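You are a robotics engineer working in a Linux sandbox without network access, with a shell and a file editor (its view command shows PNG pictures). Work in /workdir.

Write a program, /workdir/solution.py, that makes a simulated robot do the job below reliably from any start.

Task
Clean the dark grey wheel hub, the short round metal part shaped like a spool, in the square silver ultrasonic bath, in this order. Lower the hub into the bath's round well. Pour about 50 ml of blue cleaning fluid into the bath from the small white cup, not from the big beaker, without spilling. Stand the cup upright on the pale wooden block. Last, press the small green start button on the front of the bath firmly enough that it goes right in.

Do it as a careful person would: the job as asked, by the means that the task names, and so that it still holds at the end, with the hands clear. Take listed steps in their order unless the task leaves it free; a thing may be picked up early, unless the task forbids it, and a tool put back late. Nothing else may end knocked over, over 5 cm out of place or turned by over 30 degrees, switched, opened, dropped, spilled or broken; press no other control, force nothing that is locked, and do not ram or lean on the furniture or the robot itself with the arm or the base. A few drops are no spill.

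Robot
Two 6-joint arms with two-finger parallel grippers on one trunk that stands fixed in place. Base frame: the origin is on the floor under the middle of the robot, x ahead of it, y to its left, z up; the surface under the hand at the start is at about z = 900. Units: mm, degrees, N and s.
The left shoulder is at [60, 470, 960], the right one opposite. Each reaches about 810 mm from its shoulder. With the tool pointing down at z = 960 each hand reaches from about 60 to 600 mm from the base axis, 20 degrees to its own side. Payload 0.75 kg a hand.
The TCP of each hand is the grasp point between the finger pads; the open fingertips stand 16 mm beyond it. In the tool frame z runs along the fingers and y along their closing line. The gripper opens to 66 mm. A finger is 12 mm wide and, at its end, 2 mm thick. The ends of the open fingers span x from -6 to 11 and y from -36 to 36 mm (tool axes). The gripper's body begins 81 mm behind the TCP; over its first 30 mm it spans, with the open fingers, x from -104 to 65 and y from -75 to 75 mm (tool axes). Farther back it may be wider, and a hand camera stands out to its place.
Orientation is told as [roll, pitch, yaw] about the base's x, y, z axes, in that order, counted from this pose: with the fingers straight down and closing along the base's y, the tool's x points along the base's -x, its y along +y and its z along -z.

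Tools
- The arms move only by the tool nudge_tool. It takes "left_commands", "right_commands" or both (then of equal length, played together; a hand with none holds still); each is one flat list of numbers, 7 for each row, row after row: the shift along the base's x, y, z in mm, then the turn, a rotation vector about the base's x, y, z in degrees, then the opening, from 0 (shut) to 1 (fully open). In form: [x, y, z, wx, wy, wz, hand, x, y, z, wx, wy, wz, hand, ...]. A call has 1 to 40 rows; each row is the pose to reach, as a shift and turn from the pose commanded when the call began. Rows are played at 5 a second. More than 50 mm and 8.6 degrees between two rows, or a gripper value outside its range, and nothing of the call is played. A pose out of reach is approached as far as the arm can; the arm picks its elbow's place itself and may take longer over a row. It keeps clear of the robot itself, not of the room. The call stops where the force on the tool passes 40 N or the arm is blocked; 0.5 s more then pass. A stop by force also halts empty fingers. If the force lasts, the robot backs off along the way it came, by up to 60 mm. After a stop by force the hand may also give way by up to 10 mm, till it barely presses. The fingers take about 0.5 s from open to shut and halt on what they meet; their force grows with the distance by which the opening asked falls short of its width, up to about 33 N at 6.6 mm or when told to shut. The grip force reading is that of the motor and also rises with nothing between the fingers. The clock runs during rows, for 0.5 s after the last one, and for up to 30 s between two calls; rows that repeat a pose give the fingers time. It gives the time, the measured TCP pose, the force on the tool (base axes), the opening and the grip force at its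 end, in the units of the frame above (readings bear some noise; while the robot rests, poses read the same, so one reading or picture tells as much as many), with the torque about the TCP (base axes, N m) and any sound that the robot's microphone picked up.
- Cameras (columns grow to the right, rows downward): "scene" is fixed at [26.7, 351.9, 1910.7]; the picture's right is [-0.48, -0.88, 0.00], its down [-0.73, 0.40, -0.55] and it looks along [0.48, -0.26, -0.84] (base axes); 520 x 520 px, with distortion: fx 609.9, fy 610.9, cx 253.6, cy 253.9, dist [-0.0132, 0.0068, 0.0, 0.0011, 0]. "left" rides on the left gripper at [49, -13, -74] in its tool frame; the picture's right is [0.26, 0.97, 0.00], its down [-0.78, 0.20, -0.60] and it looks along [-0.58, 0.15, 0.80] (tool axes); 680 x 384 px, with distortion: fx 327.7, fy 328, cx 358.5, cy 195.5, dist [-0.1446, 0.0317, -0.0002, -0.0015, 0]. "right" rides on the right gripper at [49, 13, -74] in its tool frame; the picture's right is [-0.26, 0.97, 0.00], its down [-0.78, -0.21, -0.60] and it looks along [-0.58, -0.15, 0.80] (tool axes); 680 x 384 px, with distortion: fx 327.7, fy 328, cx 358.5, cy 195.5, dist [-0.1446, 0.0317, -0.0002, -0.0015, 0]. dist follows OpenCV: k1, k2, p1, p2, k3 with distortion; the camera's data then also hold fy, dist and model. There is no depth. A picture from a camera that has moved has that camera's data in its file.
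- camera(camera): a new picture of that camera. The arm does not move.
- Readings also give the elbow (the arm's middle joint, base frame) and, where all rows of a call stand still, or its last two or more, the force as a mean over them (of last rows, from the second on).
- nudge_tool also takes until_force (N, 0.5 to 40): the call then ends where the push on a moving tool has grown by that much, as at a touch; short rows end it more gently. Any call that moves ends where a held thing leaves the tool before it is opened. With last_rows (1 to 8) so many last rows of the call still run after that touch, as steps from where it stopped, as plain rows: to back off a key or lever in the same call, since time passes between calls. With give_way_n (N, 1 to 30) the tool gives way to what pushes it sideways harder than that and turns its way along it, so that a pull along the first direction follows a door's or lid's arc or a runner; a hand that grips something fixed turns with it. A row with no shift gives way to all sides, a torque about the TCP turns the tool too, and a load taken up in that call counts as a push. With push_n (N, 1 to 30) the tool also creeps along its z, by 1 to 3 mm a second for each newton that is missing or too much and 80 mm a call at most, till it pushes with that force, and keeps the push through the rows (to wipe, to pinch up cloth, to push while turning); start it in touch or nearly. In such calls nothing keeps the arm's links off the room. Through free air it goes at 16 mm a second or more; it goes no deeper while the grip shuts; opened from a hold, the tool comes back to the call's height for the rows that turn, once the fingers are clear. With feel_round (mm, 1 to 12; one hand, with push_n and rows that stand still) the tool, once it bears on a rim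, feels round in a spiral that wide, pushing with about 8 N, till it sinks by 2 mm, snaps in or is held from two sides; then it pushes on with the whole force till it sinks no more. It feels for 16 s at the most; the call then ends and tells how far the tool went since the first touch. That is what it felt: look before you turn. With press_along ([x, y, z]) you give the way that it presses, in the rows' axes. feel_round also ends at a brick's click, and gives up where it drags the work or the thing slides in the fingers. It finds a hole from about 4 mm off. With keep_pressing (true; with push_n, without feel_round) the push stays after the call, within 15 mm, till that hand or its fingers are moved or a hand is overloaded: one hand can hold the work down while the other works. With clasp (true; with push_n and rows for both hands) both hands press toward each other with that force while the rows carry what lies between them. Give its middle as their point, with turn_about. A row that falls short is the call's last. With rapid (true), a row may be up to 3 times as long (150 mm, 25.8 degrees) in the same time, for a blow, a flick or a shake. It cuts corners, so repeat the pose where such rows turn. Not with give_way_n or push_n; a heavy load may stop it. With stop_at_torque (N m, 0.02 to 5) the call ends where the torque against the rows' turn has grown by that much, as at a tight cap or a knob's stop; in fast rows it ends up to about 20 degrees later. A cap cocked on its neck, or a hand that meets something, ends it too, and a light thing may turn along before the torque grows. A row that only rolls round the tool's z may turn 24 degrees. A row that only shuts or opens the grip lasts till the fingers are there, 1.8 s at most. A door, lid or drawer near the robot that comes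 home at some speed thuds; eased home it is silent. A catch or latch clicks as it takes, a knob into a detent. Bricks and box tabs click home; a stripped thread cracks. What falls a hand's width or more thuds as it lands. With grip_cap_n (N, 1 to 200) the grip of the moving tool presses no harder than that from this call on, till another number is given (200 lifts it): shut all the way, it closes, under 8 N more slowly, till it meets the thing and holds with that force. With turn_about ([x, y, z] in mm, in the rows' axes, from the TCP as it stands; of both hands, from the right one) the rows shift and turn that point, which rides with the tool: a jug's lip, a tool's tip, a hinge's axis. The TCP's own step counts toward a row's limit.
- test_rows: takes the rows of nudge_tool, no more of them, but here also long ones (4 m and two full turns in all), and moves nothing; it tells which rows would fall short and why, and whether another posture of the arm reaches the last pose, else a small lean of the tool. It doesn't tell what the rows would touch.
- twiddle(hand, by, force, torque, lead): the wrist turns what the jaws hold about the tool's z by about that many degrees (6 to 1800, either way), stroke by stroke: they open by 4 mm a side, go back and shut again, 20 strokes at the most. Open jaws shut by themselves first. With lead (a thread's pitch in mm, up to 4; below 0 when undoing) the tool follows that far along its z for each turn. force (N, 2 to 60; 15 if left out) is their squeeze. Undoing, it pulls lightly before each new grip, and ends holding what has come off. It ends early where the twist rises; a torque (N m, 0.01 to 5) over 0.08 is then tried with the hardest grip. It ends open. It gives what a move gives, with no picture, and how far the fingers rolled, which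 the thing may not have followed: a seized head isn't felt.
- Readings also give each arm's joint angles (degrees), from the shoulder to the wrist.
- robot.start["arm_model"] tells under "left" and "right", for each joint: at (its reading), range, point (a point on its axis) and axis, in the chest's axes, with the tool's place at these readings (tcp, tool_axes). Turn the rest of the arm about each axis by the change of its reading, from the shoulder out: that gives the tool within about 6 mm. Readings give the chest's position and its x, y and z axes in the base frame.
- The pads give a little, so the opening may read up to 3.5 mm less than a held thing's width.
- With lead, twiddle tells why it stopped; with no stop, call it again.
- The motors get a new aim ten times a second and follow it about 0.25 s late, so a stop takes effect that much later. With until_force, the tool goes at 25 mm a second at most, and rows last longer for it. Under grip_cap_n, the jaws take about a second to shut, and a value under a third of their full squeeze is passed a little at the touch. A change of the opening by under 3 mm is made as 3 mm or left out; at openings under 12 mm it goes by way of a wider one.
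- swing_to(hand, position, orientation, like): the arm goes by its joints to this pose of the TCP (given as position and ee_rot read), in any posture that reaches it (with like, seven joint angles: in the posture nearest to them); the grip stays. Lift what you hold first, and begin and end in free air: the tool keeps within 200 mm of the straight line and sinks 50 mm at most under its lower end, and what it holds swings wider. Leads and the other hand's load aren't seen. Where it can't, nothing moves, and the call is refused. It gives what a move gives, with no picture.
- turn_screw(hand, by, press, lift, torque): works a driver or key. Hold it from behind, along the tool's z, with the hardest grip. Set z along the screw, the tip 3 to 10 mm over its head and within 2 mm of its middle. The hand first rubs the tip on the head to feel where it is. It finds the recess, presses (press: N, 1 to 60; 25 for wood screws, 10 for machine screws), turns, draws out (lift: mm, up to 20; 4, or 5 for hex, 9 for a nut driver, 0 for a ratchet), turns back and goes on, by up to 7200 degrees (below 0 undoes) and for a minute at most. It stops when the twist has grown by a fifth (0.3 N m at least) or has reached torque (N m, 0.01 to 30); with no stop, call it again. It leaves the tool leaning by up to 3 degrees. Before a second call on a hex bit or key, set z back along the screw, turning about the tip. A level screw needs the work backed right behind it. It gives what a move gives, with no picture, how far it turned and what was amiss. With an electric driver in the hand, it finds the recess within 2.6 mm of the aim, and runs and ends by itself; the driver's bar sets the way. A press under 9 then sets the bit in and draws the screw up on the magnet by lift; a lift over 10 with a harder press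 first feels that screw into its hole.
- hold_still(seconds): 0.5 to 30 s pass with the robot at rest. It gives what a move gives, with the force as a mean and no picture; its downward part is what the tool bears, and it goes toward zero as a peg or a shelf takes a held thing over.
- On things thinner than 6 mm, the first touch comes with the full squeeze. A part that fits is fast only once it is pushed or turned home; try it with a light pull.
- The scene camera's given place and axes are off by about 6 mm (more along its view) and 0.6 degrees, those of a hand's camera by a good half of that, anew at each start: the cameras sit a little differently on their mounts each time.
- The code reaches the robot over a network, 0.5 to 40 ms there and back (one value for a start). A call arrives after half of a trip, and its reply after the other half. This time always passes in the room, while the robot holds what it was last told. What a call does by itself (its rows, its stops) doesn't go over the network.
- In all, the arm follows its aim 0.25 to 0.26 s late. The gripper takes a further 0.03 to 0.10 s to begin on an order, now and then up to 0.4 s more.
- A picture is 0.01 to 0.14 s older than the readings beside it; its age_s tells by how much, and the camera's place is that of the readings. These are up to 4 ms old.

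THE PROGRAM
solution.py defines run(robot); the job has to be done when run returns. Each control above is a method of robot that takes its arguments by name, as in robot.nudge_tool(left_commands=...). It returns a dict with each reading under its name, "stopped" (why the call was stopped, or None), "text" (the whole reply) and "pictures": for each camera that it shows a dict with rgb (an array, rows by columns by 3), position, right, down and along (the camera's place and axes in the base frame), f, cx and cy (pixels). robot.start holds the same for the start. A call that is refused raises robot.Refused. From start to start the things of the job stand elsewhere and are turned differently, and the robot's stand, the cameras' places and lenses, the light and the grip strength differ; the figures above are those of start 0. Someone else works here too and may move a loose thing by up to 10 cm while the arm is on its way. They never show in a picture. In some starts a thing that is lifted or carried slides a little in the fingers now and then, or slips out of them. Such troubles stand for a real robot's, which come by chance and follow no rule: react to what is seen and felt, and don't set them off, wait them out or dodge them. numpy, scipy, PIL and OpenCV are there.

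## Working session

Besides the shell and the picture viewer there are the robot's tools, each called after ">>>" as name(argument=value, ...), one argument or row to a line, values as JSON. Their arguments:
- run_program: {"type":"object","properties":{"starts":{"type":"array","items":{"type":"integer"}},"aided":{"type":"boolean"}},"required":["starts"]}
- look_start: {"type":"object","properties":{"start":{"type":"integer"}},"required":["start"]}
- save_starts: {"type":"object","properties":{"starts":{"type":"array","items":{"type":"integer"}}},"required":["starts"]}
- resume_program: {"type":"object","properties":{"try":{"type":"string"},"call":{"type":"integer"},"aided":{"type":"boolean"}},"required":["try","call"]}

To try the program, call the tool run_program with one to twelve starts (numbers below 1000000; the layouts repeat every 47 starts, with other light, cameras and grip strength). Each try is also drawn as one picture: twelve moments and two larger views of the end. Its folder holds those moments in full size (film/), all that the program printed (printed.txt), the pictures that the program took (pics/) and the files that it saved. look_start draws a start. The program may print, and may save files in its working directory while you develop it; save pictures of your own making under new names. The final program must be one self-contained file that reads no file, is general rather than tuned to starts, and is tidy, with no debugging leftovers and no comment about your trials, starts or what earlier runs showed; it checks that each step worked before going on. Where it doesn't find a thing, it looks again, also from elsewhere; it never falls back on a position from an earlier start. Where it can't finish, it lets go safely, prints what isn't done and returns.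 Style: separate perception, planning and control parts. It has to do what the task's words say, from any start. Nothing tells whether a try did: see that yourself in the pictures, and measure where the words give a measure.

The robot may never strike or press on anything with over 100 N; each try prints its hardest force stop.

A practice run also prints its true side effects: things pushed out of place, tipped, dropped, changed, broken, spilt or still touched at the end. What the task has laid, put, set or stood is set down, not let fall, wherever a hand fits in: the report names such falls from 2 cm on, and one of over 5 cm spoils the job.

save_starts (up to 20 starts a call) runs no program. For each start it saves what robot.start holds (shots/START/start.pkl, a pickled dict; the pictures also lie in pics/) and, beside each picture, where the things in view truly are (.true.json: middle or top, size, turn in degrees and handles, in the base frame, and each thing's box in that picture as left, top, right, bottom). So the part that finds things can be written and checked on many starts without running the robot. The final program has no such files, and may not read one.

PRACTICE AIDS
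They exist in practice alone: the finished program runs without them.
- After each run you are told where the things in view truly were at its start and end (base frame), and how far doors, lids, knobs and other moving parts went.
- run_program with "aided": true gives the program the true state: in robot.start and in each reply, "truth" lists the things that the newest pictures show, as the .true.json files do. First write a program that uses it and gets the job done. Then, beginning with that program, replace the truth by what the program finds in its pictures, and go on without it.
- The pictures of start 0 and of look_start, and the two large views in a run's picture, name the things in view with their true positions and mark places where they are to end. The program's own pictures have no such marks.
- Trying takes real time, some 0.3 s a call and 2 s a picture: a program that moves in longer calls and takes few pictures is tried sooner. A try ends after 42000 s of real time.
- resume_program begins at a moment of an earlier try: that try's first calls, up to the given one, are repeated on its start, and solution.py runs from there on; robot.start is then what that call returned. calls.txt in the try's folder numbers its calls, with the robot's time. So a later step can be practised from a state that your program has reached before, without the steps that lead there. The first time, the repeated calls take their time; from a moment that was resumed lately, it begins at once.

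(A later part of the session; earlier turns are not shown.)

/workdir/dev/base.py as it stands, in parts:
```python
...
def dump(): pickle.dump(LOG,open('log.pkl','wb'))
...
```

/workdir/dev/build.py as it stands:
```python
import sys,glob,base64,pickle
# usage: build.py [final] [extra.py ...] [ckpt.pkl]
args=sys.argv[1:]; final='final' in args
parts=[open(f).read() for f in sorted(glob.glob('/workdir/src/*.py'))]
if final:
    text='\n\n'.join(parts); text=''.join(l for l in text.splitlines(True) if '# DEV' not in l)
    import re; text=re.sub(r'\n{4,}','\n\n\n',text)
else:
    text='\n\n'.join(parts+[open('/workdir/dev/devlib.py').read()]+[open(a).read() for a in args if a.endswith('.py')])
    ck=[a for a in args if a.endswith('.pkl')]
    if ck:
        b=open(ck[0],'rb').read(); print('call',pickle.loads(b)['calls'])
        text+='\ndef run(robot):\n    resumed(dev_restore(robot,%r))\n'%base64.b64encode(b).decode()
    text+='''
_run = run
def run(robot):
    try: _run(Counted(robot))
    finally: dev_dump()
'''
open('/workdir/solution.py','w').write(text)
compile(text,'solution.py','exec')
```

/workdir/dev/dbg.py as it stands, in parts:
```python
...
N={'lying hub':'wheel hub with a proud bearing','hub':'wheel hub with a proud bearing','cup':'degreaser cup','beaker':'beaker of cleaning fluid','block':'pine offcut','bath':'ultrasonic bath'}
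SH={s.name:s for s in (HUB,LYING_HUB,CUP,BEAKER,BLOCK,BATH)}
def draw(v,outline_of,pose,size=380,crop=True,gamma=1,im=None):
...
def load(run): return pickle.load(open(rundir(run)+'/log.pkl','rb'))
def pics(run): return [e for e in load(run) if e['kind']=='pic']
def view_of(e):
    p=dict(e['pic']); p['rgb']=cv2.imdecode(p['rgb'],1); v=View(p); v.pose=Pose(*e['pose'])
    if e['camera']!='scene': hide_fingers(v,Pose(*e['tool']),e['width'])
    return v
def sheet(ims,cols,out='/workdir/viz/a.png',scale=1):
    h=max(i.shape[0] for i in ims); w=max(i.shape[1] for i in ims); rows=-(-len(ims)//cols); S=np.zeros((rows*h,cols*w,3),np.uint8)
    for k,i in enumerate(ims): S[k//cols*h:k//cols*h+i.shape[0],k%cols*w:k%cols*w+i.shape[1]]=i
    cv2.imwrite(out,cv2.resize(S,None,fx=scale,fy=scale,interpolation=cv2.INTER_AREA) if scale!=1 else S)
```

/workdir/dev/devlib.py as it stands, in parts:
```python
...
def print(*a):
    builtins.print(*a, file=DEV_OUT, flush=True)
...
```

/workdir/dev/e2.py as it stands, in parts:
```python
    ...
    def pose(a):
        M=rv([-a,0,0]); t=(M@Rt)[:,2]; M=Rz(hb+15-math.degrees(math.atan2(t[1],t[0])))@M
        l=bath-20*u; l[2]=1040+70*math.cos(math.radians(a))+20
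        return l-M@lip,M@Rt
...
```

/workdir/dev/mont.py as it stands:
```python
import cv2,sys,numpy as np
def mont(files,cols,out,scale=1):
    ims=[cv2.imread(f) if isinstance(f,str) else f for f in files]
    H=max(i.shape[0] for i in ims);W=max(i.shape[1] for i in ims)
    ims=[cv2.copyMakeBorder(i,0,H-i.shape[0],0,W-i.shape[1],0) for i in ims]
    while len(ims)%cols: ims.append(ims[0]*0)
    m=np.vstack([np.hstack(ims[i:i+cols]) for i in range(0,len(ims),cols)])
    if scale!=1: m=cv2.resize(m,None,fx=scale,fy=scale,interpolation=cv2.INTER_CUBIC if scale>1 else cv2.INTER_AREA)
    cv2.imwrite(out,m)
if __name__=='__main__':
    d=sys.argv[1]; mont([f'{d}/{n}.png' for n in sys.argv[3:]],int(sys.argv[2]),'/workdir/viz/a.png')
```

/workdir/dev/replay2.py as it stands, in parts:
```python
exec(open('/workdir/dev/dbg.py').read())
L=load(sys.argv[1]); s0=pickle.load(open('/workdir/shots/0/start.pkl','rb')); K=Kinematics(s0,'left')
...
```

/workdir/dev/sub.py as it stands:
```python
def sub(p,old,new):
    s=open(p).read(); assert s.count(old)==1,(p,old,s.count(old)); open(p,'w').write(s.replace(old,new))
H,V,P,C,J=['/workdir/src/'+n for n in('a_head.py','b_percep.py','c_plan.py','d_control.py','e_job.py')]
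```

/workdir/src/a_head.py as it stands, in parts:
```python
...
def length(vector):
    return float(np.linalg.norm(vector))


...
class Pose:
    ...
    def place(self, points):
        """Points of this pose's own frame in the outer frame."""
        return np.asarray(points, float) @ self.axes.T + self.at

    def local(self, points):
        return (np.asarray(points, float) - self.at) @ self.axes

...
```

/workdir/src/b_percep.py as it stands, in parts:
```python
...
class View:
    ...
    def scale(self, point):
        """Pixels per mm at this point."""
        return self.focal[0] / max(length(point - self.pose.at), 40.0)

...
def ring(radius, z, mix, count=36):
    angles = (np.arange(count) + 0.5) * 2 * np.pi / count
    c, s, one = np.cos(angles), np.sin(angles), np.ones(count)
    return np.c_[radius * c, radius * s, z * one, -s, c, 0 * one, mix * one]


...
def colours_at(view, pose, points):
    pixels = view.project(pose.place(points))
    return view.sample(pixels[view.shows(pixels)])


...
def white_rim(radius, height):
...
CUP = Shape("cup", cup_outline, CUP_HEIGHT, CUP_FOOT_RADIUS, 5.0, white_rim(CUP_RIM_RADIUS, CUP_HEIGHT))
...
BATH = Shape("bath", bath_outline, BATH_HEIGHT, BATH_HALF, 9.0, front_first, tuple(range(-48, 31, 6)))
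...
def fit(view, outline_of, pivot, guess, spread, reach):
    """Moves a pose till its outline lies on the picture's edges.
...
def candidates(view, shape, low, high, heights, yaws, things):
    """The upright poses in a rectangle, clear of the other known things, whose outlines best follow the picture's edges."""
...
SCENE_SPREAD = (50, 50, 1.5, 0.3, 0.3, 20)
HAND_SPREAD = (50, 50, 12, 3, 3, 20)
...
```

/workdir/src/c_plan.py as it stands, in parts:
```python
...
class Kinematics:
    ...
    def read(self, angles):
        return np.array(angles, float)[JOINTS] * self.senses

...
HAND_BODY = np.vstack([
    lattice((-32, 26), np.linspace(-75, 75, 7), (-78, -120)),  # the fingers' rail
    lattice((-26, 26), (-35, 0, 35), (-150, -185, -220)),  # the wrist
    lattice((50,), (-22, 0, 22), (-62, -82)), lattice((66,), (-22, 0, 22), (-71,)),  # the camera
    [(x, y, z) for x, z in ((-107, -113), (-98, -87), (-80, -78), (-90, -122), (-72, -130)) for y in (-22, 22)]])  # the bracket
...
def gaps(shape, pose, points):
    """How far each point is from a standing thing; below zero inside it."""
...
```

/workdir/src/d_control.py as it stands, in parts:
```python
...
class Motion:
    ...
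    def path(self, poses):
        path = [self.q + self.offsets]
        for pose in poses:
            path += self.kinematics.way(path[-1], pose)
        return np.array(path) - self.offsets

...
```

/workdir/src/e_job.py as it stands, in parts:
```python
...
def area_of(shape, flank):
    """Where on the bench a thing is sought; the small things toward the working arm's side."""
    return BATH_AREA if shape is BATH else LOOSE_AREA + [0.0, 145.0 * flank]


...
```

```bash
cd /workdir && grep "left cup\|SETBACK\|MOUNT" runs/053_start4021/out.txt | sed 's/true \[[^]]*\]//' | cut -c1-120; cat > /tmp/p.py <<'EOF'
exec(open('/workdir/dev/dbg.py').read())
P=pics('53.4021'); ims=[]
for k,e in enumerate(P):
    for f in e['fits']:
        if f[0]=='cup' and e['camera']=='left' and 100<e['t']<150:
            im=draw(view_of(e),CUP.outline,Pose(f[1],f[2]),330); cv2.putText(im,'p%d %.2f'%(k,f[3]),(5,20),0,.6,(0,255,255),2); ims.append(im)
sheet(ims,4)
EOF
python3 /tmp/p.py
```

```text
 p7 left cup  at [480.4  67.7 901. ] lean 1.5 sup 0.92 view 1.00  err [-21. -12.   1.]
 p26 left cup  at [482.3  71.5 900.9] lean 0.3 sup 0.84 view 1.00  err [-19.  -8.   1.]
 p27 left cup  at [484.   73.4 899.7] lean 0.5 sup 0.87 view 1.00  err [-17.  -7.  -0.]
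 p28 left cup  at [485.   72.4 900.8] lean 0.4 sup 0.95 view 0.77  err [-16.  -8.   1.]
 p29 left cup  at [484.6  72.4 900.5] lean 0.2 sup 0.86 view 0.69  err [-16.  -8.   1.]
 p30 left cup  at [484.   72.8 900.2] lean 0.1 sup 0.42 view 0.62  err [-17.  -7.   0.]
SETBACK 116.2 the cup is no longer where it was
 p35 left cup  at [484.1  72.4 901.4] lean 0.4 sup 0.76 view 1.00  err [-17.  -8.   1.]
 p36 left cup  at [482.8  73.  900.3] lean 0.5 sup 0.62 view 1.00  err [-18.  -7.   0.]
 p37 left cup  at [484.1  72.5 900.4] lean 0.2 sup 0.94 view 0.75  err [-17.  -8.   0.]
 p38 left cup  at [483.4  72.5 900.3] lean 0.1 sup 0.80 view 0.68  err [-18.  -7.   0.]
 p39 left cup  at [485.4  81.9 875.7] lean 2.4 sup 0.29 view 0.81  err [-16.   2. -24.]
SETBACK 145.1 the cup is no longer where it was
 p44 left cup  at [483.3  71.7 901.4] lean 0.6 sup 0.76 view 1.00  err [-18.  -8.   1.]
 p45 left cup  at [482.1  73.4 899.9] lean 0.6 sup 0.59 view 1.00  err [-19.  -7.  -0.]
 p46 left cup  at [483.3  71.8 900.6] lean 0.2 sup 0.97 view 0.77  err [-18.  -8.   1.]
 p47 left cup  at [483.4  72.6 900.5] lean 0.0 sup 0.81 view 0.69  err [-18.  -7.   0.]
 p48 left cup  at [471.2  81.  882.7] lean 4.0 sup 0.25 view 0.92  err [-30.   1. -17.]
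SETBACK 170.0 the cup is no longer where it was
 p53 left cup  at [482.3  71.7 900.8] lean 0.2 sup 0.80 view 1.00  err [-19.  -8.   1.]
 p54 left cup  at [482.   73.2 900.6] lean 0.6 sup 0.73 view 1.00  err [-19.  -7.   1.]
 p55 left cup  at [483.4  72.  900.9] lean 0.3 sup 0.93 view 0.77  err [-18.  -8.   1.]
 p56 left cup  at [483.1  72.  900.1] lean 0.0 sup 0.81 view 0.70  err [-18.  -8.   0.]
 p57 left cup  at [478.8  89.4 879.3] lean 12.6 sup 0.30 view 0.77  err [-22.   9. -21.]
SETBACK 198.0 the cup is no longer where it was
 p62 left cup  at [482.4  71.7 900.6] lean 0.4 sup 0.86 view 1.00  err [-19.  -8.   1.]
 p63 left cup  at [481.6  72.3 899.9] lean 0.5 sup 0.58 view 1.00  err [-19.  -8.  -0.]
 p64 left cup  at [482.8  71.8 900.3] lean 0.1 sup 0.96 view 0.77  err [-18.  -8.   0.]
 p65 left cup  at [483.1  72.  900.7] lean 0.1 sup 0.79 view 0.68  err [-18.  -8.   1.]
 p66 left cup  at [482.3  71.7 900.1] lean 0.3 sup 0.41 view 0.62  err [-19.  -8.   0.]
SETBACK 224.9 the cup is no longer where it was
```

View /workdir/viz/a.png

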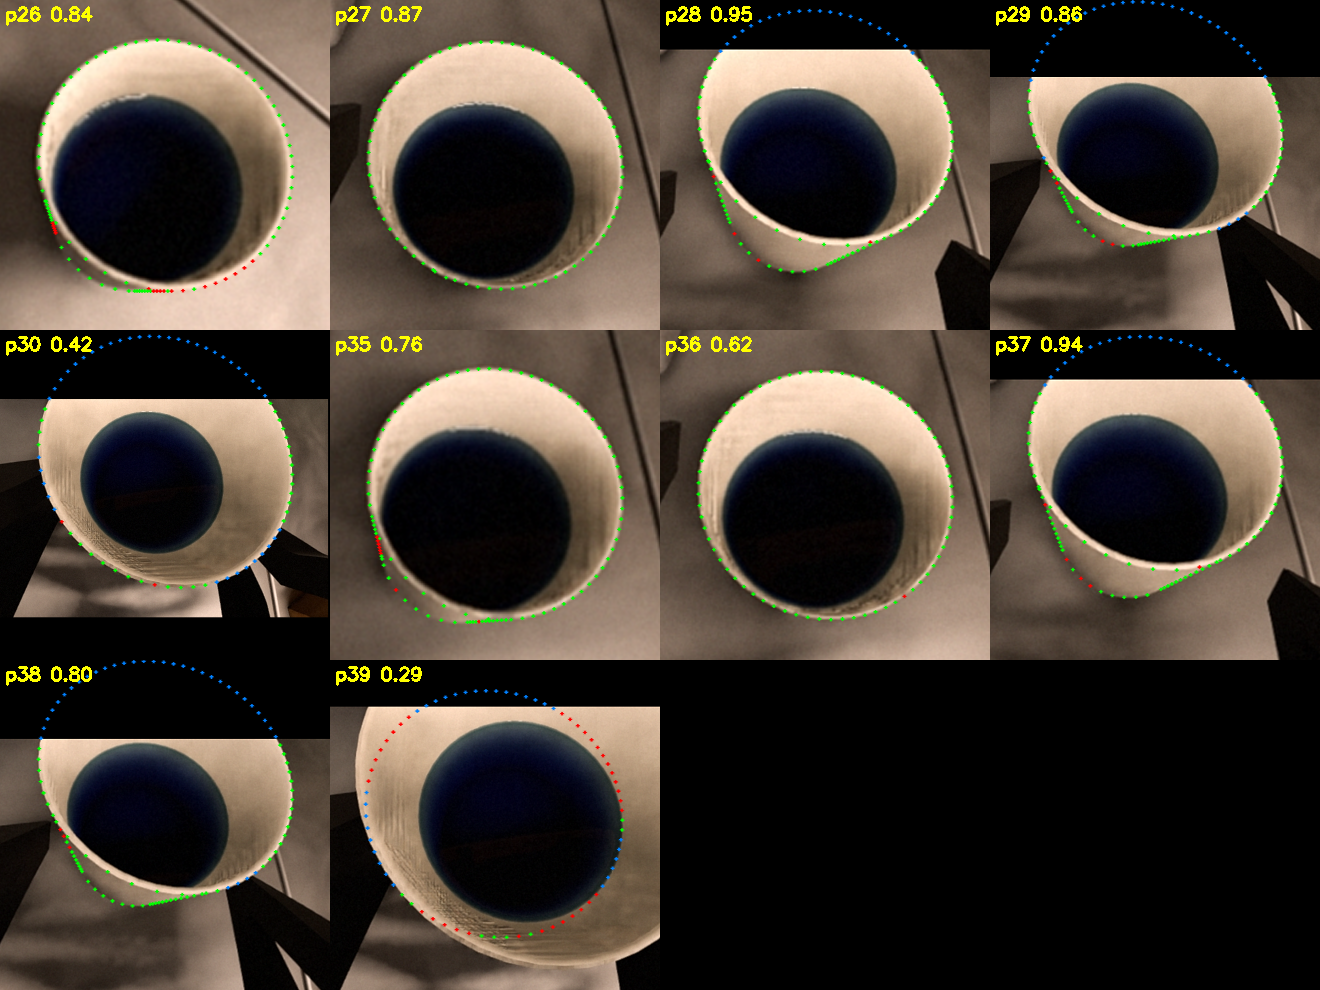

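```bash
cd /workdir && sed -n 1,45p src/b_percep.py; sed -n 223,310p src/b_percep.py; sed -n 406,438p src/b_percep.py
```

```text
# ----------------------------------------------------------------------------
# Perception: pictures
# ----------------------------------------------------------------------------

# Colour mixes in which the inner side of an edge is the higher one.
BRIGHT, DARK, WOOD, GREEN, EITHER = range(5)
MIXES = np.array([[0.33, 0.34, 0.33], [-0.33, -0.34, -0.33], [1.2, 0.0, -0.9],
                  [-1.0, 2.0, -1.0], [0.33, 0.34, 0.33]], np.float32)
FAINT_EDGE = 0.02
NOISE_FLOOR = 25.0


class View:
    """A picture with its camera's model and a mask of what the fingers hide."""

    def __init__(self, picture):
        self.rgb = np.asarray(picture["rgb"], np.float32)
        self.smooth = cv2.GaussianBlur(self.rgb, (0, 0), 0.7)
        u, _, v = np.linalg.svd(np.array([picture[k] for k in ("right", "down", "along")], float).T)
        self.pose = Pose(np.array(picture["position"], float), u @ v)
        self.focal = np.array([picture["f"], picture.get("fy", picture["f"])], float)
        self.centre = np.array([picture["cx"], picture["cy"]], float)
        self.dist = [float(k) for k in picture.get("dist", [0.0] * 5)]
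        self.free = np.zeros(self.rgb.shape[:2], np.uint8)
        self.free[3:-3, 3:-3] = 1
        self.gradients = {}

    def project(self, points):
        seen = self.pose.local(points)
        depth = np.maximum(seen[..., 2], 1.0)
        x, y = np.clip(seen[..., 0] / depth, -3, 3), np.clip(seen[..., 1] / depth, -3, 3)
        k1, k2, p1, p2, k3 = self.dist
        r = x * x + y * y
        gain = 1 + r * (k1 + r * (k2 + r * k3))
        return np.stack([x * gain + 2 * p1 * x * y + p2 * (r + 2 * x * x),
                         y * gain + p1 * (r + 2 * y * y) + 2 * p2 * x * y], -1) * self.focal + self.centre

    def index(self, pixels):
        """Rows and columns; pixels off the picture go to its masked border."""
        rows, columns = self.free.shape
        return (np.clip(pixels[..., 1] + 0.5, 0, rows - 1).astype(int),
                np.clip(pixels[..., 0] + 0.5, 0, columns - 1).astype(int))

    def shows(self, pixels):
        return self.free[self.index(pixels)] > 0
def colours_at(view, pose, points):
    pixels = view.project(pose.place(points))
    return view.sample(pixels[view.shows(pixels)])


def any_looks(view, pose):
    return 1.0


def front_first(view, pose):
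    """The bath's square top fits four ways round; its front is the side toward the robot."""
    return float(-52 < bearing_of(pose.axes[:, 0]) < 36)


def bare_metal(view, pose):
    """How much of the hub's top is not green, as painted machines are."""
    red, green, blue = colours_at(view, pose, ring(27.0, 43.0, EITHER)[:, :3]).T
    return float(np.mean(green < 1.15 * np.maximum(red, blue) + 4)) if len(red) else 0.0


def bearing_first(view, pose):
    """The lying hub's flanges fit both ways round; its bearing is at the end where the edges bear that out better."""
    def borne_out(hub):
        outline = lying_hub_outline(hub.local(view.pose.at))
        pixels, normals = trace(view, hub, outline)
        offsets, strengths = nearest_edges(view, pixels, normals, outline[:, 6].astype(int), 2)
        hits = (np.abs(offsets) < 1.5) & (strengths > FAINT_EDGE)
        return np.sum(hits - 0.5, where=view.shows(pixels) & (outline[:, 0] > HUB_SHOULDER_Z - WAIST_Z + 1))
    return 1.0 if borne_out(pose) >= borne_out(pose @ standing(0, 0, 0, 180)) else 0.65


def wood_colour(view, pose):
    """How much of the block's top is pale yellow."""
    shares = np.linspace(-0.85, 0.85, 7)
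    points = [(x * BLOCK_HALF[0], y * BLOCK_HALF[1], BLOCK_HEIGHT) for x in shares for y in shares]
    red, green, blue = colours_at(view, pose, points).T
    return float(np.mean((blue < 0.85 * red) & (green > 0.66 * red) & (red > 110))) if len(red) else 0.0


def white_rim(radius, height):
    def share(view, pose):
        colours = colours_at(view, pose, ring(radius - 1.5, height - 0.5, BRIGHT)[:, :3])
        least = 35 if length(view.pose.at - pose.at) < HAND_SHADE else 80
        white = (colours.min(1) > 0.7 * colours.max(1)) & (colours.max(1) > least)
        return float(white.mean()) if len(white) else 0.0
    return share


@dataclass(frozen=True)
class Shape:
    name: str
    outline: object
    height: float
    radius: float  # of a circle within its foot
    grain: float  # step of the search for it
    likeness: object = any_looks  # from 0 to 1, by what the outline does not tell
    yaws: tuple = (0.0,)
    alike: tuple = (0.0,)  # turns after which it looks much the same

    @property
    def pivot(self):
        return UP * self.height


HUB = Shape("hub", hub_outline, HUB_TOP_Z, HUB_RADIUS, 3.0, bare_metal)
LYING_HUB = Shape("lying hub", lying_hub_outline, 2 * HUB_RADIUS, WAIST_RADIUS, 4.0, bearing_first,
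                  tuple(range(0, 360, 12)), alike=(0, 180))
CUP = Shape("cup", cup_outline, CUP_HEIGHT, CUP_FOOT_RADIUS, 5.0, white_rim(CUP_RIM_RADIUS, CUP_HEIGHT))
BEAKER = Shape("beaker", beaker_outline, BEAKER_HEIGHT, BEAKER_FOOT_RADIUS, 7.0, white_rim(BEAKER_RIM_RADIUS, BEAKER_HEIGHT))
BLOCK = Shape("block", block_outline, BLOCK_HEIGHT, BLOCK_HALF[1], 9.0, wood_colour, tuple(range(0, 180, 10)))
BATH = Shape("bath", bath_outline, BATH_HEIGHT, BATH_HALF, 9.0, front_first, tuple(range(-48, 31, 6)))


# ----------------------------------------------------------------------------
# Perception: finding and fitting
# ----------------------------------------------------------------------------

@dataclass(frozen=True)
class Sighting:
    pose: Pose
    support: float = 0.0  # share of the outline in view that has an edge under it
    in_view: float = 0.0  # share of the outline that the picture can show
    doubt: np.ndarray = None  # how far the pose may be off in each of its six freedoms

    @property
    def evidence(self):
        return self.support * math.sqrt(self.in_view)

def refine(view, shape, guess, spread, reach):
    sighting = fit(view, shape.outline, shape.pivot, guess, spread, reach)
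    return replace(sighting, support=sighting.support * min(1.0, shape.likeness(view, sighting.pose) / 0.8))


def search(view, shape, things, low, high, heights, spread, yaws=None):
    """The best sighting of a thing that stands in a rectangle at one of these heights."""
    guesses = candidates(view, shape, np.array(low, float), np.array(high, float), heights, yaws or shape.yaws, things)
    guesses = [guess @ standing(0, 0, 0, yaw) for guess in guesses for yaw in shape.alike]
    return best_seen([refine(view, shape, guess, spread, 1.5 + 1.2 * shape.grain * view.scale(guess.place(shape.pivot)))
                      for guess in guesses])


def best_seen(sightings):
    return max(sightings, key=lambda sighting: sighting.evidence)


def locate(view, shape, things, believed, around, spread, yaws=None):
    """A sighting of a standing thing where it is believed to be or, failing that, within some mm of there."""
    reach = 2 + 6 * view.scale(believed.place(shape.pivot))
    sighting = refine(view, shape, believed, spread, reach)
    if sighting.support > SURELY_SEEN and sighting.pose.lean < 3.0:
        return sighting
    heights = believed.at[2] + (np.array([0.0, -1.5, 1.5]) * spread[2] if spread[2] > 5 else np.zeros(1))
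    low, high = believed.at[:2] - around, believed.at[:2] + around
    sighting = best_seen([sighting, search(view, shape, things, low, high, heights, spread, yaws)])
    for _ in range(2):
        if 0.6 * SEEN < sighting.support < 0.9:
            guess = sighting.pose.upright(shape.pivot)
            sighting = best_seen([sighting] + [refine(view, shape, guess.shifted(shape.grain * shift), spread, reach)
                                               for shift in np.vstack([np.eye(3), -np.eye(3)])])
    return sighting
```

```bash
cd /workdir && ls shots | wc -l; cat > dev/colours.py <<'EOF'
exec(open('/workdir/dev/dbg.py').read())
import os,multiprocessing as mp
def one(d):
    out=[]
    try: P=pics(d)
    except Exception: return out
    for k,e in enumerate(P):
        T={x['name']:x for x in e['truth'] or []}; v=None
        for f in e['fits']:
            t=T.get(N[f[0]])
            if not t or f[0] not in('cup','block','hub','beaker') or f[3]<0.4 or length((f[1]-t['centre'])[:2])>35: continue
            v=v or view_of(e); pose=Pose(f[1],f[2])
            if f[0]=='block': s=np.linspace(-.85,.85,7); pts=[(x*70,y*45,34) for x in s for y in s]
            elif f[0]=='hub': pts=ring(27.,43.,0)[:,:3]
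            elif f[0]=='cup': pts=ring(32.5,69.5,0)[:,:3]
            else: pts=ring(46.5,129.5,0)[:,:3]
            c=colours_at(v,pose,pts)
            if len(c)>5: out.append((int(d.split('start')[1]),os.path.basename(d)[:3],k,e['camera'],f[0],f[3],length(v.pose.at-pose.at),c))
    return out
ds=[d for d in sorted(glob.glob('/workdir/runs/0*')) if int(os.path.basename(d)[:3])>=24 and os.path.exists(d+'/log.pkl')]
with mp.Pool(4) as p: R=sum(p.map(one,ds),[])
pickle.dump(R,open('/tmp/col.pkl','wb'))
EOF
time python3 dev/colours.py; cat > /tmp/p.py <<'EOF'
import pickle,numpy as np,collections
R=pickle.load(open('/tmp/col.pkl','rb')); print(len(R),len({r[0] for r in R}))
def worst(name,fn,sign,label):
    W=collections.defaultdict(list)
    for r in R:
        if r[4]==name: W[r[0],r[3]].append(np.median(fn(r[7])))
    L=sorted((sign*min(sign*np.array(v)),k) for k,v in W.items()); L=L if sign>0 else L[::-1]
    print(label,len(L),' '.join('%.2f(%d%s)'%(a,k[0],k[1][0]) for a,k in L[:9]),'median %.2f'%L[len(L)//2][0])
worst('cup',lambda c:c.min(1)/c.max(1),1,'cup min/max')
worst('cup',lambda c:c.max(1),1,'cup max')
worst('beaker',lambda c:c.min(1)/c.max(1),1,'beaker min/max')
worst('block',lambda c:c[:,2]/c[:,0],-1,'block b/r hi')
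worst('block',lambda c:c[:,2]/c[:,0],1,'block b/r lo')
worst('block',lambda c:c[:,1]/c[:,0],1,'block g/r')
worst('block',lambda c:c[:,0],1,'block r')
worst('hub',lambda c:(c[:,1]-4)/np.maximum(c[:,0],c[:,2]),-1,'hub g')
EOF
python3 /tmp/p.py
```

```text
70
3879 88
cup min/max 248 0.69(4021l) 0.71(50l) 0.71(93r) 0.71(39l) 0.71(3032l) 0.72(979l) 0.72(59l) 0.72(1047l) 0.72(13l) median 0.90
cup max 248 63.01(93r) 68.63(1l) 72.49(3032l) 75.08(10l) 84.76(27l) 86.29(1027l) 86.78(74l) 91.03(950l) 91.53(28l) median 173.39
beaker min/max 162 0.76(4021l) 0.79(979l) 0.82(976l) 0.83(1040s) 0.83(951l) 0.83(949l) 0.83(951s) 0.83(50l) 0.85(1028s) median 0.94
block b/r hi 247 0.71(25l) 0.69(12l) 0.69(42l) 0.68(12r) 0.68(42r) 0.67(958r) 0.67(17l) 0.66(973l) 0.65(967r) median 0.52
block b/r lo 247 0.31(19r) 0.31(37r) 0.32(39r) 0.34(1031r) 0.34(14r) 0.34(979l) 0.35(31r) 0.35(13r) 0.35(110r) median 0.49
block g/r 247 0.65(37r) 0.66(39r) 0.66(19r) 0.66(31r) 0.68(1031r) 0.69(110r) 0.69(979r) 0.70(979l) 0.70(976r) median 0.83
block r 247 105.15(4037r) 113.80(23r) 120.24(941r) 127.32(37r) 128.07(31r) 128.32(1036r) 129.33(39r) 130.46(28r) 131.58(19r) median 219.08
hub g 176 1.00(1003s) 1.00(74s) 0.99(945s) 0.98(187s) 0.98(42l) 0.98(1012l) 0.98(1018s) 0.97(1009s) 0.97(973l) median 0.89
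real	0m17.021s
user	0m24.523s
sys	0m8.253s
```

```bash
cd /workdir && grep -n "HAND_SHADE =\|HAND_SHADE,\|^SEEN\|SEEN, " src/*.py | head -4; cat >> /tmp/p.py <<'EOF'
print()
ALL=R
for lo,hi in ((0,130),(130,200),(200,300),(300,800),(800,3000)):
    R=[r for r in ALL if lo<=r[6]<hi]
    worst('cup',lambda c:np.percentile(c.min(1)/c.max(1),20),1,'cup p20 d%d-%d'%(lo,hi))
for cam in('left','right','scene'):
    R=[r for r in ALL if r[3]==cam]
    worst('block',lambda c:np.percentile(c[:,1]/c[:,0],30),1,cam+' g/r p30'); worst('block',lambda c:np.percentile(c[:,0],30),1,cam+' r p30')
EOF
python3 /tmp/p.py | tail -11; echo; grep -h "block \|block note" runs/0[34]*/out.txt runs/05*/out.txt | awk '{for(i=1;i<=NF;i++) if($i=="sup") s=$(i+1); else if($i=="view") v=$(i+1); k=$2" "($4=="at"?"":$4); n[k]++; if(s<0.6) l[k]++} END{for(k in n) print k,n[k],l[k]+0}'
```

```text
src/b_percep.py:80:HAND_SHADE = 155.0  # a thing nearer than this to the hand's camera may lie in the hand's shade
src/b_percep.py:403:SEEN, WELL_SEEN, SURELY_SEEN = 0.5, 0.7, 0.8  # bounds for a sighting's support
cup p20 d0-130 80 0.60(13l) 0.61(3032l) 0.65(4021l) 0.68(949l) 0.68(50l) 0.69(10l) 0.69(39l) 0.70(1047l) 0.70(59l) median 0.77
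cup p20 d130-200 80 0.34(19l) 0.39(30l) 0.39(970l) 0.39(13l) 0.42(14l) 0.48(53l) 0.49(23l) 0.49(32l) 0.56(93r) median 0.85
cup p20 d200-300 84 0.51(1003l) 0.69(4021l) 0.71(979l) 0.74(59l) 0.74(30l) 0.74(949l) 0.74(976l) 0.75(3032l) 0.76(93r) median 0.85
cup p20 d300-800 152 0.68(4037r) 0.72(4021l) 0.73(979l) 0.76(13r) 0.77(50l) 0.78(3032l) 0.78(1006l) 0.79(949r) 0.79(37r) median 0.89
cup p20 d800-3000 88 0.78(1040s) 0.78(951s) 0.80(140s) 0.80(93s) 0.82(1028s) 0.82(13s) 0.83(1047s) 0.83(952s) 0.83(944s) median 0.90
left g/r p30 80 0.67(979l) 0.67(93l) 0.69(4021l) 0.69(950l) 0.69(39l) 0.70(1033l) 0.71(187l) 0.71(140l) 0.71(110l) median 0.81
left r p30 80 117.07(187l) 120.70(93l) 130.20(1033l) 132.78(46l) 138.12(140l) 145.81(950l) 151.22(110l) 165.16(10l) 166.44(947l) median 215.73
right g/r p30 80 0.62(37r) 0.63(39r) 0.63(13r) 0.64(19r) 0.65(31r) 0.66(979r) 0.66(1031r) 0.66(3032r) 0.66(940r) median 0.70
right r p30 80 8.32(4037r) 84.57(19r) 84.71(23r) 97.87(28r) 98.15(42r) 100.59(941r) 105.03(1027r) 108.52(32r) 111.59(37r) median 141.99
scene g/r p30 87 0.74(1040s) 0.77(147s) 0.78(46s) 0.79(1028s) 0.79(1031s) 0.79(947s) 0.79(1027s) 0.79(12s) 0.79(93s) median 0.82
scene r p30 87 179.69(1015s) 191.93(187s) 197.20(28s) 198.30(37s) 200.58(147s) 201.67(958s) 203.96(1036s) 204.52(24s) 206.09(46s) median 231.25

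left check 12 0
left note 8 0
right  8 0
hub in 10 1
left  60 0
right search 9 3
right check 100 2
scene  79 0
right note 60 0
```

```bash
cd /workdir && cat > dev/likeness.py <<'EOF'
exec(open('/workdir/dev/dbg.py').read())
import os,multiprocessing as mp
PTS={'cup':ring(32.5,69.5,0)[:,:3],'beaker':ring(46.5,129.5,0)[:,:3],'block':[(x*70,y*45,34) for x in np.linspace(-.85,.85,7) for y in np.linspace(-.85,.85,7)]}
def one(d):
    out=[]; st=int(d.split('start')[1])
    try: P=pics(d)
    except Exception: return out
    done=set()
    for k,e in enumerate(P):
        T={x['name']:x for x in e['truth'] or []}
        for f in e['fits']:
            t=T.get(N[f[0]]); key=(e['camera'],f[0])
            if not t or f[0] not in PTS or key in done or f[5] in('held','stands') or f[3]<0.4 or length((f[1]-t['centre'])[:2])>50: continue
            done.add(key); v=view_of(e); sh=SH[f[0]]; sc=e['camera']=='scene'
            lo,hi=area_of(sh,1) if sc else (f[1][:2]-150,f[1][:2]+150)
            things={}
            for excl in (0,1):
                if excl: things={replace(sh,name='x'):Pose(f[1],f[2])}
                for g in candidates(v,sh,np.array(lo),np.array(hi),[f[1][2]],sh.yaws,things):
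                    s=fit(v,sh.outline,sh.pivot,g,SCENE_SPREAD if sc else HAND_SPREAD,1.5+1.2*sh.grain*v.scale(g.place(sh.pivot)))
                    out.append((st,e['camera'],f[0],length((s.pose.at-f[1])[:2]),s.support,s.in_view,length(v.pose.at-s.pose.at),colours_at(v,s.pose,PTS[f[0]]),s.pose.at))
    return out
ds={int(d.split('start')[1]):d for d in sorted(glob.glob('/workdir/runs/0*')) if int(os.path.basename(d)[:3])>=24 and os.path.exists(d+'/log.pkl') and os.path.getsize(d+'/log.pkl')>3e6}
with mp.Pool(4) as p: R=sum(p.map(one,list(ds.values())),[])
pickle.dump(R,open('/tmp/lik.pkl','wb'))
EOF
time python3 dev/likeness.py; cat > /tmp/q.py <<'EOF'
import pickle,numpy as np,collections
R=pickle.load(open('/tmp/lik.pkl','rb'))
def ev(name,like,label):
    G=collections.defaultdict(lambda:[0,0])
    for st,cam,n,d,sup,iv,dist,c,at in R:
        if n!=name or iv<.25: continue
        s=sup*min(1,(like(c).mean() if len(c) else 0)/.8); g=G[st,cam]
        if d<12: g[0]=max(g[0],s)
        elif d>40: g[1]=max(g[1],s)
    for cam in('scene','left','right'):
        A=np.array([g for k,g in G.items() if k[1]==cam])
        if len(A)>10: print(label,cam,len(A),'true p3/p10 %.2f %.2f'%tuple(np.percentile(A[:,0],[3,10])),'false p50/p90/max %.2f %.2f %.2f'%tuple(np.percentile(A[:,1],[50,90,100])),'false>.5',(A[:,1]>.5).sum(),'beats',((A[:,1]>A[:,0]-.05)&(A[:,1]>.5)).sum())
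for r in(.7,.62,.55):
    for n in('cup','beaker'): ev(n,lambda c:(c.min(1)>r*c.max(1))&(c.max(1)>80),'%s %.2f'%(n,r))
for g,l in((.66,110),(.6,90),(.6,70)): ev('block',lambda c:(c[:,2]<.85*c[:,0])&(c[:,1]>g*c[:,0])&(c[:,0]>l),'block %.2f %d'%(g,l))
EOF
python3 /tmp/q.py
```

```text
cup 0.70 scene 88 true p3/p10 0.80 0.82 false p50/p90/max 0.46 0.53 0.61 false>.5 20 beats 0
cup 0.70 left 83 true p3/p10 0.00 0.80 false p50/p90/max 0.30 0.56 0.76 false>.5 10 beats 0
beaker 0.70 scene 75 true p3/p10 0.68 0.72 false p50/p90/max 0.42 0.50 0.56 false>.5 8 beats 0
beaker 0.70 left 83 true p3/p10 0.73 0.74 false p50/p90/max 0.33 0.45 0.53 false>.5 4 beats 0
cup 0.62 scene 88 true p3/p10 0.80 0.82 false p50/p90/max 0.46 0.53 0.61 false>.5 20 beats 0
cup 0.62 left 83 true p3/p10 0.00 0.80 false p50/p90/max 0.31 0.56 0.76 false>.5 10 beats 0
beaker 0.62 scene 75 true p3/p10 0.68 0.72 false p50/p90/max 0.42 0.50 0.56 false>.5 8 beats 0
beaker 0.62 left 83 true p3/p10 0.73 0.74 false p50/p90/max 0.33 0.45 0.53 false>.5 4 beats 0
cup 0.55 scene 88 true p3/p10 0.80 0.82 false p50/p90/max 0.46 0.53 0.61 false>.5 20 beats 0
cup 0.55 left 83 true p3/p10 0.00 0.80 false p50/p90/max 0.31 0.56 0.76 false>.5 10 beats 0
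beaker 0.55 scene 75 true p3/p10 0.68 0.72 false p50/p90/max 0.43 0.50 0.56 false>.5 8 beats 0
beaker 0.55 left 83 true p3/p10 0.73 0.74 false p50/p90/max 0.33 0.45 0.53 false>.5 4 beats 0
block 0.66 110 scene 87 true p3/p10 0.68 0.84 false p50/p90/max 0.30 0.50 0.62 false>.5 9 beats 1
block 0.66 110 left 80 true p3/p10 0.75 0.83 false p50/p90/max 0.34 0.51 0.69 false>.5 10 beats 0
block 0.66 110 right 80 true p3/p10 0.78 0.81 false p50/p90/max 0.32 0.46 0.61 false>.5 4 beats 0
block 0.60 90 scene 87 true p3/p10 0.68 0.84 false p50/p90/max 0.32 0.56 0.69 false>.5 13 beats 1
block 0.60 90 left 80 true p3/p10 0.77 0.83 false p50/p90/max 0.35 0.52 0.69 false>.5 12 beats 0
block 0.60 90 right 80 true p3/p10 0.78 0.81 false p50/p90/max 0.32 0.48 0.61 false>.5 7 beats 0
block 0.60 70 scene 87 true p3/p10 0.68 0.84 false p50/p90/max 0.34 0.58 0.69 false>.5 14 beats 1
block 0.60 70 left 80 true p3/p10 0.77 0.83 false p50/p90/max 0.36 0.52 0.69 false>.5 13 beats 0
block 0.60 70 right 80 true p3/p10 0.78 0.81 false p50/p90/max 0.34 0.50 0.61 false>.5 9 beats 0
real	2m45.378s
user	5m13.018s
sys	0m2.089s
```

```bash
cd /workdir && cat > /tmp/e.py <<'EOF'
exec(open('/workdir/dev/sub.py').read())
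sub(V,'(colours.min(1) > 0.7 * colours.max(1))','(colours.min(1) > 0.55 * colours.max(1))')
sub(V,'''def white_rim(radius, height):
''','''def white_rim(radius, height):
    """A test of how much of a vessel's rim is white, be it in warm light."""
''')
sub(V,'(green > 0.66 * red) & (red > 110)','(green > 0.62 * red) & (red > 95)')
EOF
python3 /tmp/e.py; cat > /tmp/p.py <<'EOF'
exec(open('/workdir/dev/dbg.py').read())
import os
F=sorted(glob.glob('/workdir/runs/052_start4037/pics/*_right.png'))[2:]
ims=[]
for f in F:
    im=cv2.imread(f); cv2.putText(im,os.path.basename(f)[:3],(5,30),0,1,(0,255,255),2); ims.append(cv2.resize(im,None,fx=.6,fy=.6,interpolation=cv2.INTER_AREA))
sheet(ims,3)
EOF
python3 /tmp/p.py; ls runs/052_start4037/pics/*.png | xargs -n1 basename | sed 's/.png//' | tr '\n' ' '
```

```text
000_left 000_right 000_scene 002_scene 005_left 007_left 008_right 012_left 013_right 015_left 016_left 020_left 024_left 028_left 032_left 035_left 039_left 042_left 044_left 045_right 049_left 054_left 057_left 058_right 061_left 062_right 064_left 067_left 074_left 083_left 088_left 091_left 092_left 095_left 096_right 097_right 099_left 102_left 103_right 108_right 109_left 
```

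View /workdir/viz/a.png

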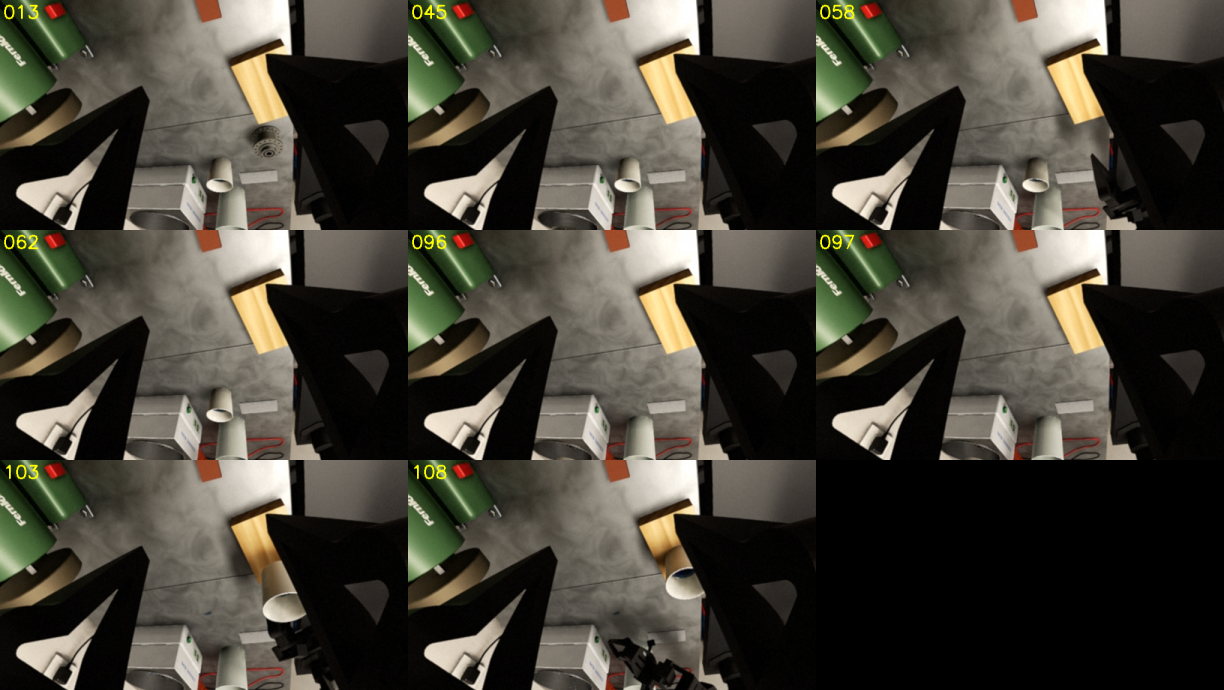

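```bash
cd /workdir && cat > /tmp/p.py <<'EOF'
exec(open('/workdir/dev/dbg.py').read())
import os
F=sorted(glob.glob('/workdir/runs/052_start4037/pics/*_right.png'))[2:]
ref=cv2.imread(F[0],0)[272:325,285:335]; ims=[]
for f in F:
    im=cv2.imread(f); r=cv2.matchTemplate(cv2.cvtColor(im,6)[257:340,265:355],ref,cv2.TM_CCOEFF_NORMED); _,m,_,l=cv2.minMaxLoc(r); print(os.path.basename(f)[:3],l[0]-20,l[1]-15,round(m,2))
    if os.path.basename(f)[:3] in('097','103','108'): ims.append(cv2.resize(im[220:340,280:400],None,fx=3,fy=3,interpolation=cv2.INTER_CUBIC))
sheet(ims,3)
EOF
python3 /tmp/p.py; tail -22 runs/052_start4037/calls.txt | tr '\n' ';'; sed -n 36,48p runs/052_start4037/calls.txt | tr '\n' ';'
```

```text
013 0 0 1.0
045 0 0 1.0
058 -9 0 0.98
062 -9 0 0.98
096 -9 -1 0.98
097 -9 -1 0.98
103 -9 -1 0.98
108 -9 0 0.97
72 95.4 s nudge_tool;73 95.5 s camera;74 97.8 s nudge_tool;75 99.2 s nudge_tool;76 99.2 s camera;77 99.3 s camera;78 107.9 s nudge_tool;79 108.0 s camera;80 108.0 s camera;81 108.1 s camera;82 110.9 s nudge_tool;83 111.0 s camera;84 119.3 s nudge_tool;85 119.4 s camera;86 119.4 s camera;87 121.0 s nudge_tool;88 123.1 s nudge_tool;89 128.5 s nudge_tool;90 128.5 s camera;91 128.6 s camera;92 130.9 s nudge_tool;93 132.9 s nudge_tool;36 51.0 s nudge_tool;37 51.0 s camera;38 51.1 s camera;39 54.0 s nudge_tool;40 56.0 s nudge_tool;41 56.0 s camera;42 57.5 s nudge_tool;43 59.8 s nudge_tool;44 63.0 s nudge_tool;45 63.0 s camera;46 67.8 s nudge_tool;47 67.9 s camera;48 68.0 s camera;
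```

View /workdir/viz/a.png

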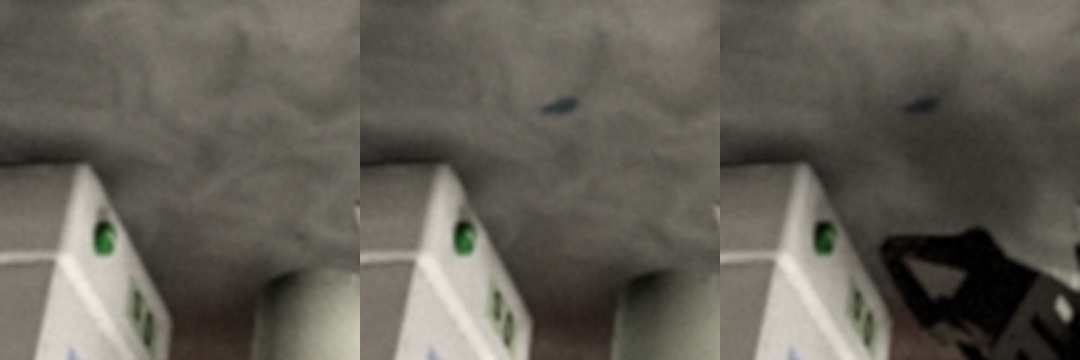

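```bash
cd /workdir && cat > /tmp/p.py <<'EOF'
exec(open('/workdir/dev/dbg.py').read())
ims=[]
for n in('044','049','054'):
    ims.append(cv2.imread('/workdir/runs/052_start4037/pics/%s_left.png'%n)); j=json.load(open('/workdir/runs/052_start4037/pics/%s_left.json'%n)); print(n,j['position'],j['along'])
P=pics('53.4037'); K=[k for k,e in enumerate(P) if any(f[0]=='hub' and f[5]=='held' for f in e['fits'])][-2:]
for k in K+[K[-1]+1]:
    e=P[k]; ims.append(cv2.imdecode(e['pic']['rgb'],1)[...,::-1]); print(k,e['t'],np.round(e['pic']['position'],1),np.round(e['pic']['along'],3))
    if k==K[-1]:
        T=Pose(*e['tool']); b=[f for q in P[:k] if q['camera']=='left' for f in q['fits'] if f[0]=='bath'][-1]; B=Pose(b[1],b[2]); g=gaps(BATH,B,T.place(HAND_BODY)); print('gap',g.min().round(1),HAND_BODY[g.argmin()],B.local(T.place(HAND_BODY[g.argmin()])).round(0),'tilt',180-T.lean)
sheet([cv2.resize(i,None,fx=.62,fy=.62,interpolation=cv2.INTER_AREA) for i in ims],3)
EOF
python3 /tmp/p.py; grep "lower" runs/053_start4037/out.txt | head -3
```

```text
044 [523.0, 133.7, 1138.3] [0.867, -0.479, -0.1374]
049 [505.6, 102.2, 1069.8] [0.8398, -0.462, -0.2852]
054 [481.3, 125.0, 1227.5] [0.2573, -0.2799, -0.9249]
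22 89.8 [ 523.   139.8 1143.3] [ 0.873 -0.473 -0.118]
24 93.6 [ 506.5  104.3 1069.1] [ 0.834 -0.472 -0.285]
gap 11.9 [ 66.  22. -71.] [-93.  44. 154.] tilt 37.31953921555689
25 100.5 [ 484.8  128.5 1225.8] [ 0.246 -0.281 -0.928]
  lower 10.0 [-2.  -0.7  0.3] 93.6
  lower 10.0 [ 2.1 -2.9  0.6] 157.8
```

View /workdir/viz/a.png

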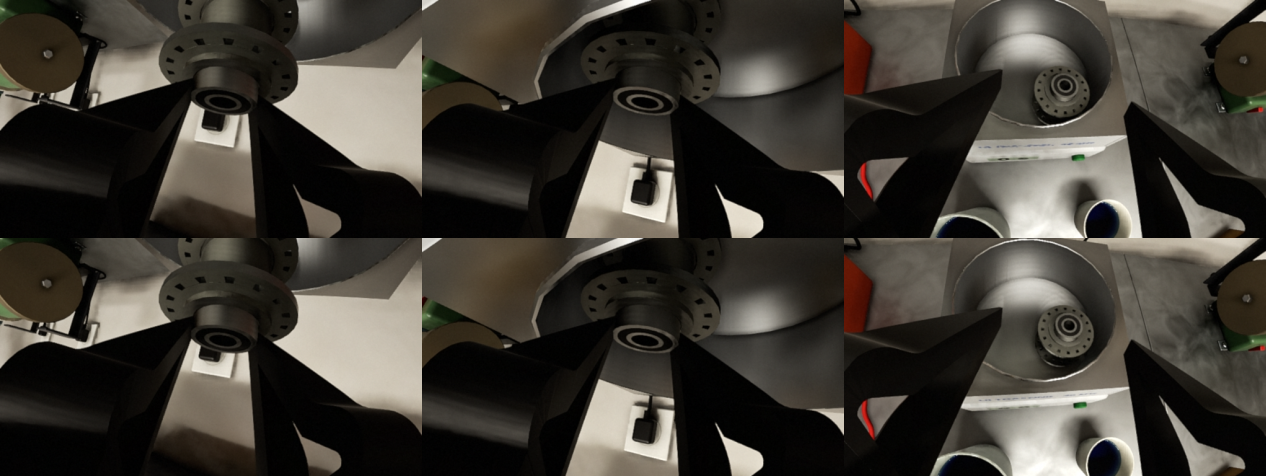

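```bash
cd /workdir && python3 dev/build.py final && md5sum solution.py old/final3.py && wc -l solution.py && grep -nE "dev_|DEV|say\(|truth|open\(|pickle" solution.py; diff solution.py old/final3.py; python3 -c "import ast;ast.parse(open('solution.py').read())"; cp solution.py old/final4.py; rm -rf old/src_final4; cp -r src old/src_final4
```

```text
4d4c3f6304715389491a2b739ea3cb7b  solution.py
5e133148dfb1c6088a7293f5cd1236b1  old/final3.py
2143 solution.py
380c380
<     return float(np.mean((blue < 0.85 * red) & (green > 0.62 * red) & (red > 95))) if len(red) else 0.0
---
>     return float(np.mean((blue < 0.85 * red) & (green > 0.66 * red) & (red > 110))) if len(red) else 0.0
384d383
<     """A test of how much of a vessel's rim is white, be it in warm light."""
388c387
<         white = (colours.min(1) > 0.55 * colours.max(1)) & (colours.max(1) > least)
---
>         white = (colours.min(1) > 0.7 * colours.max(1)) & (colours.max(1) > least)
```

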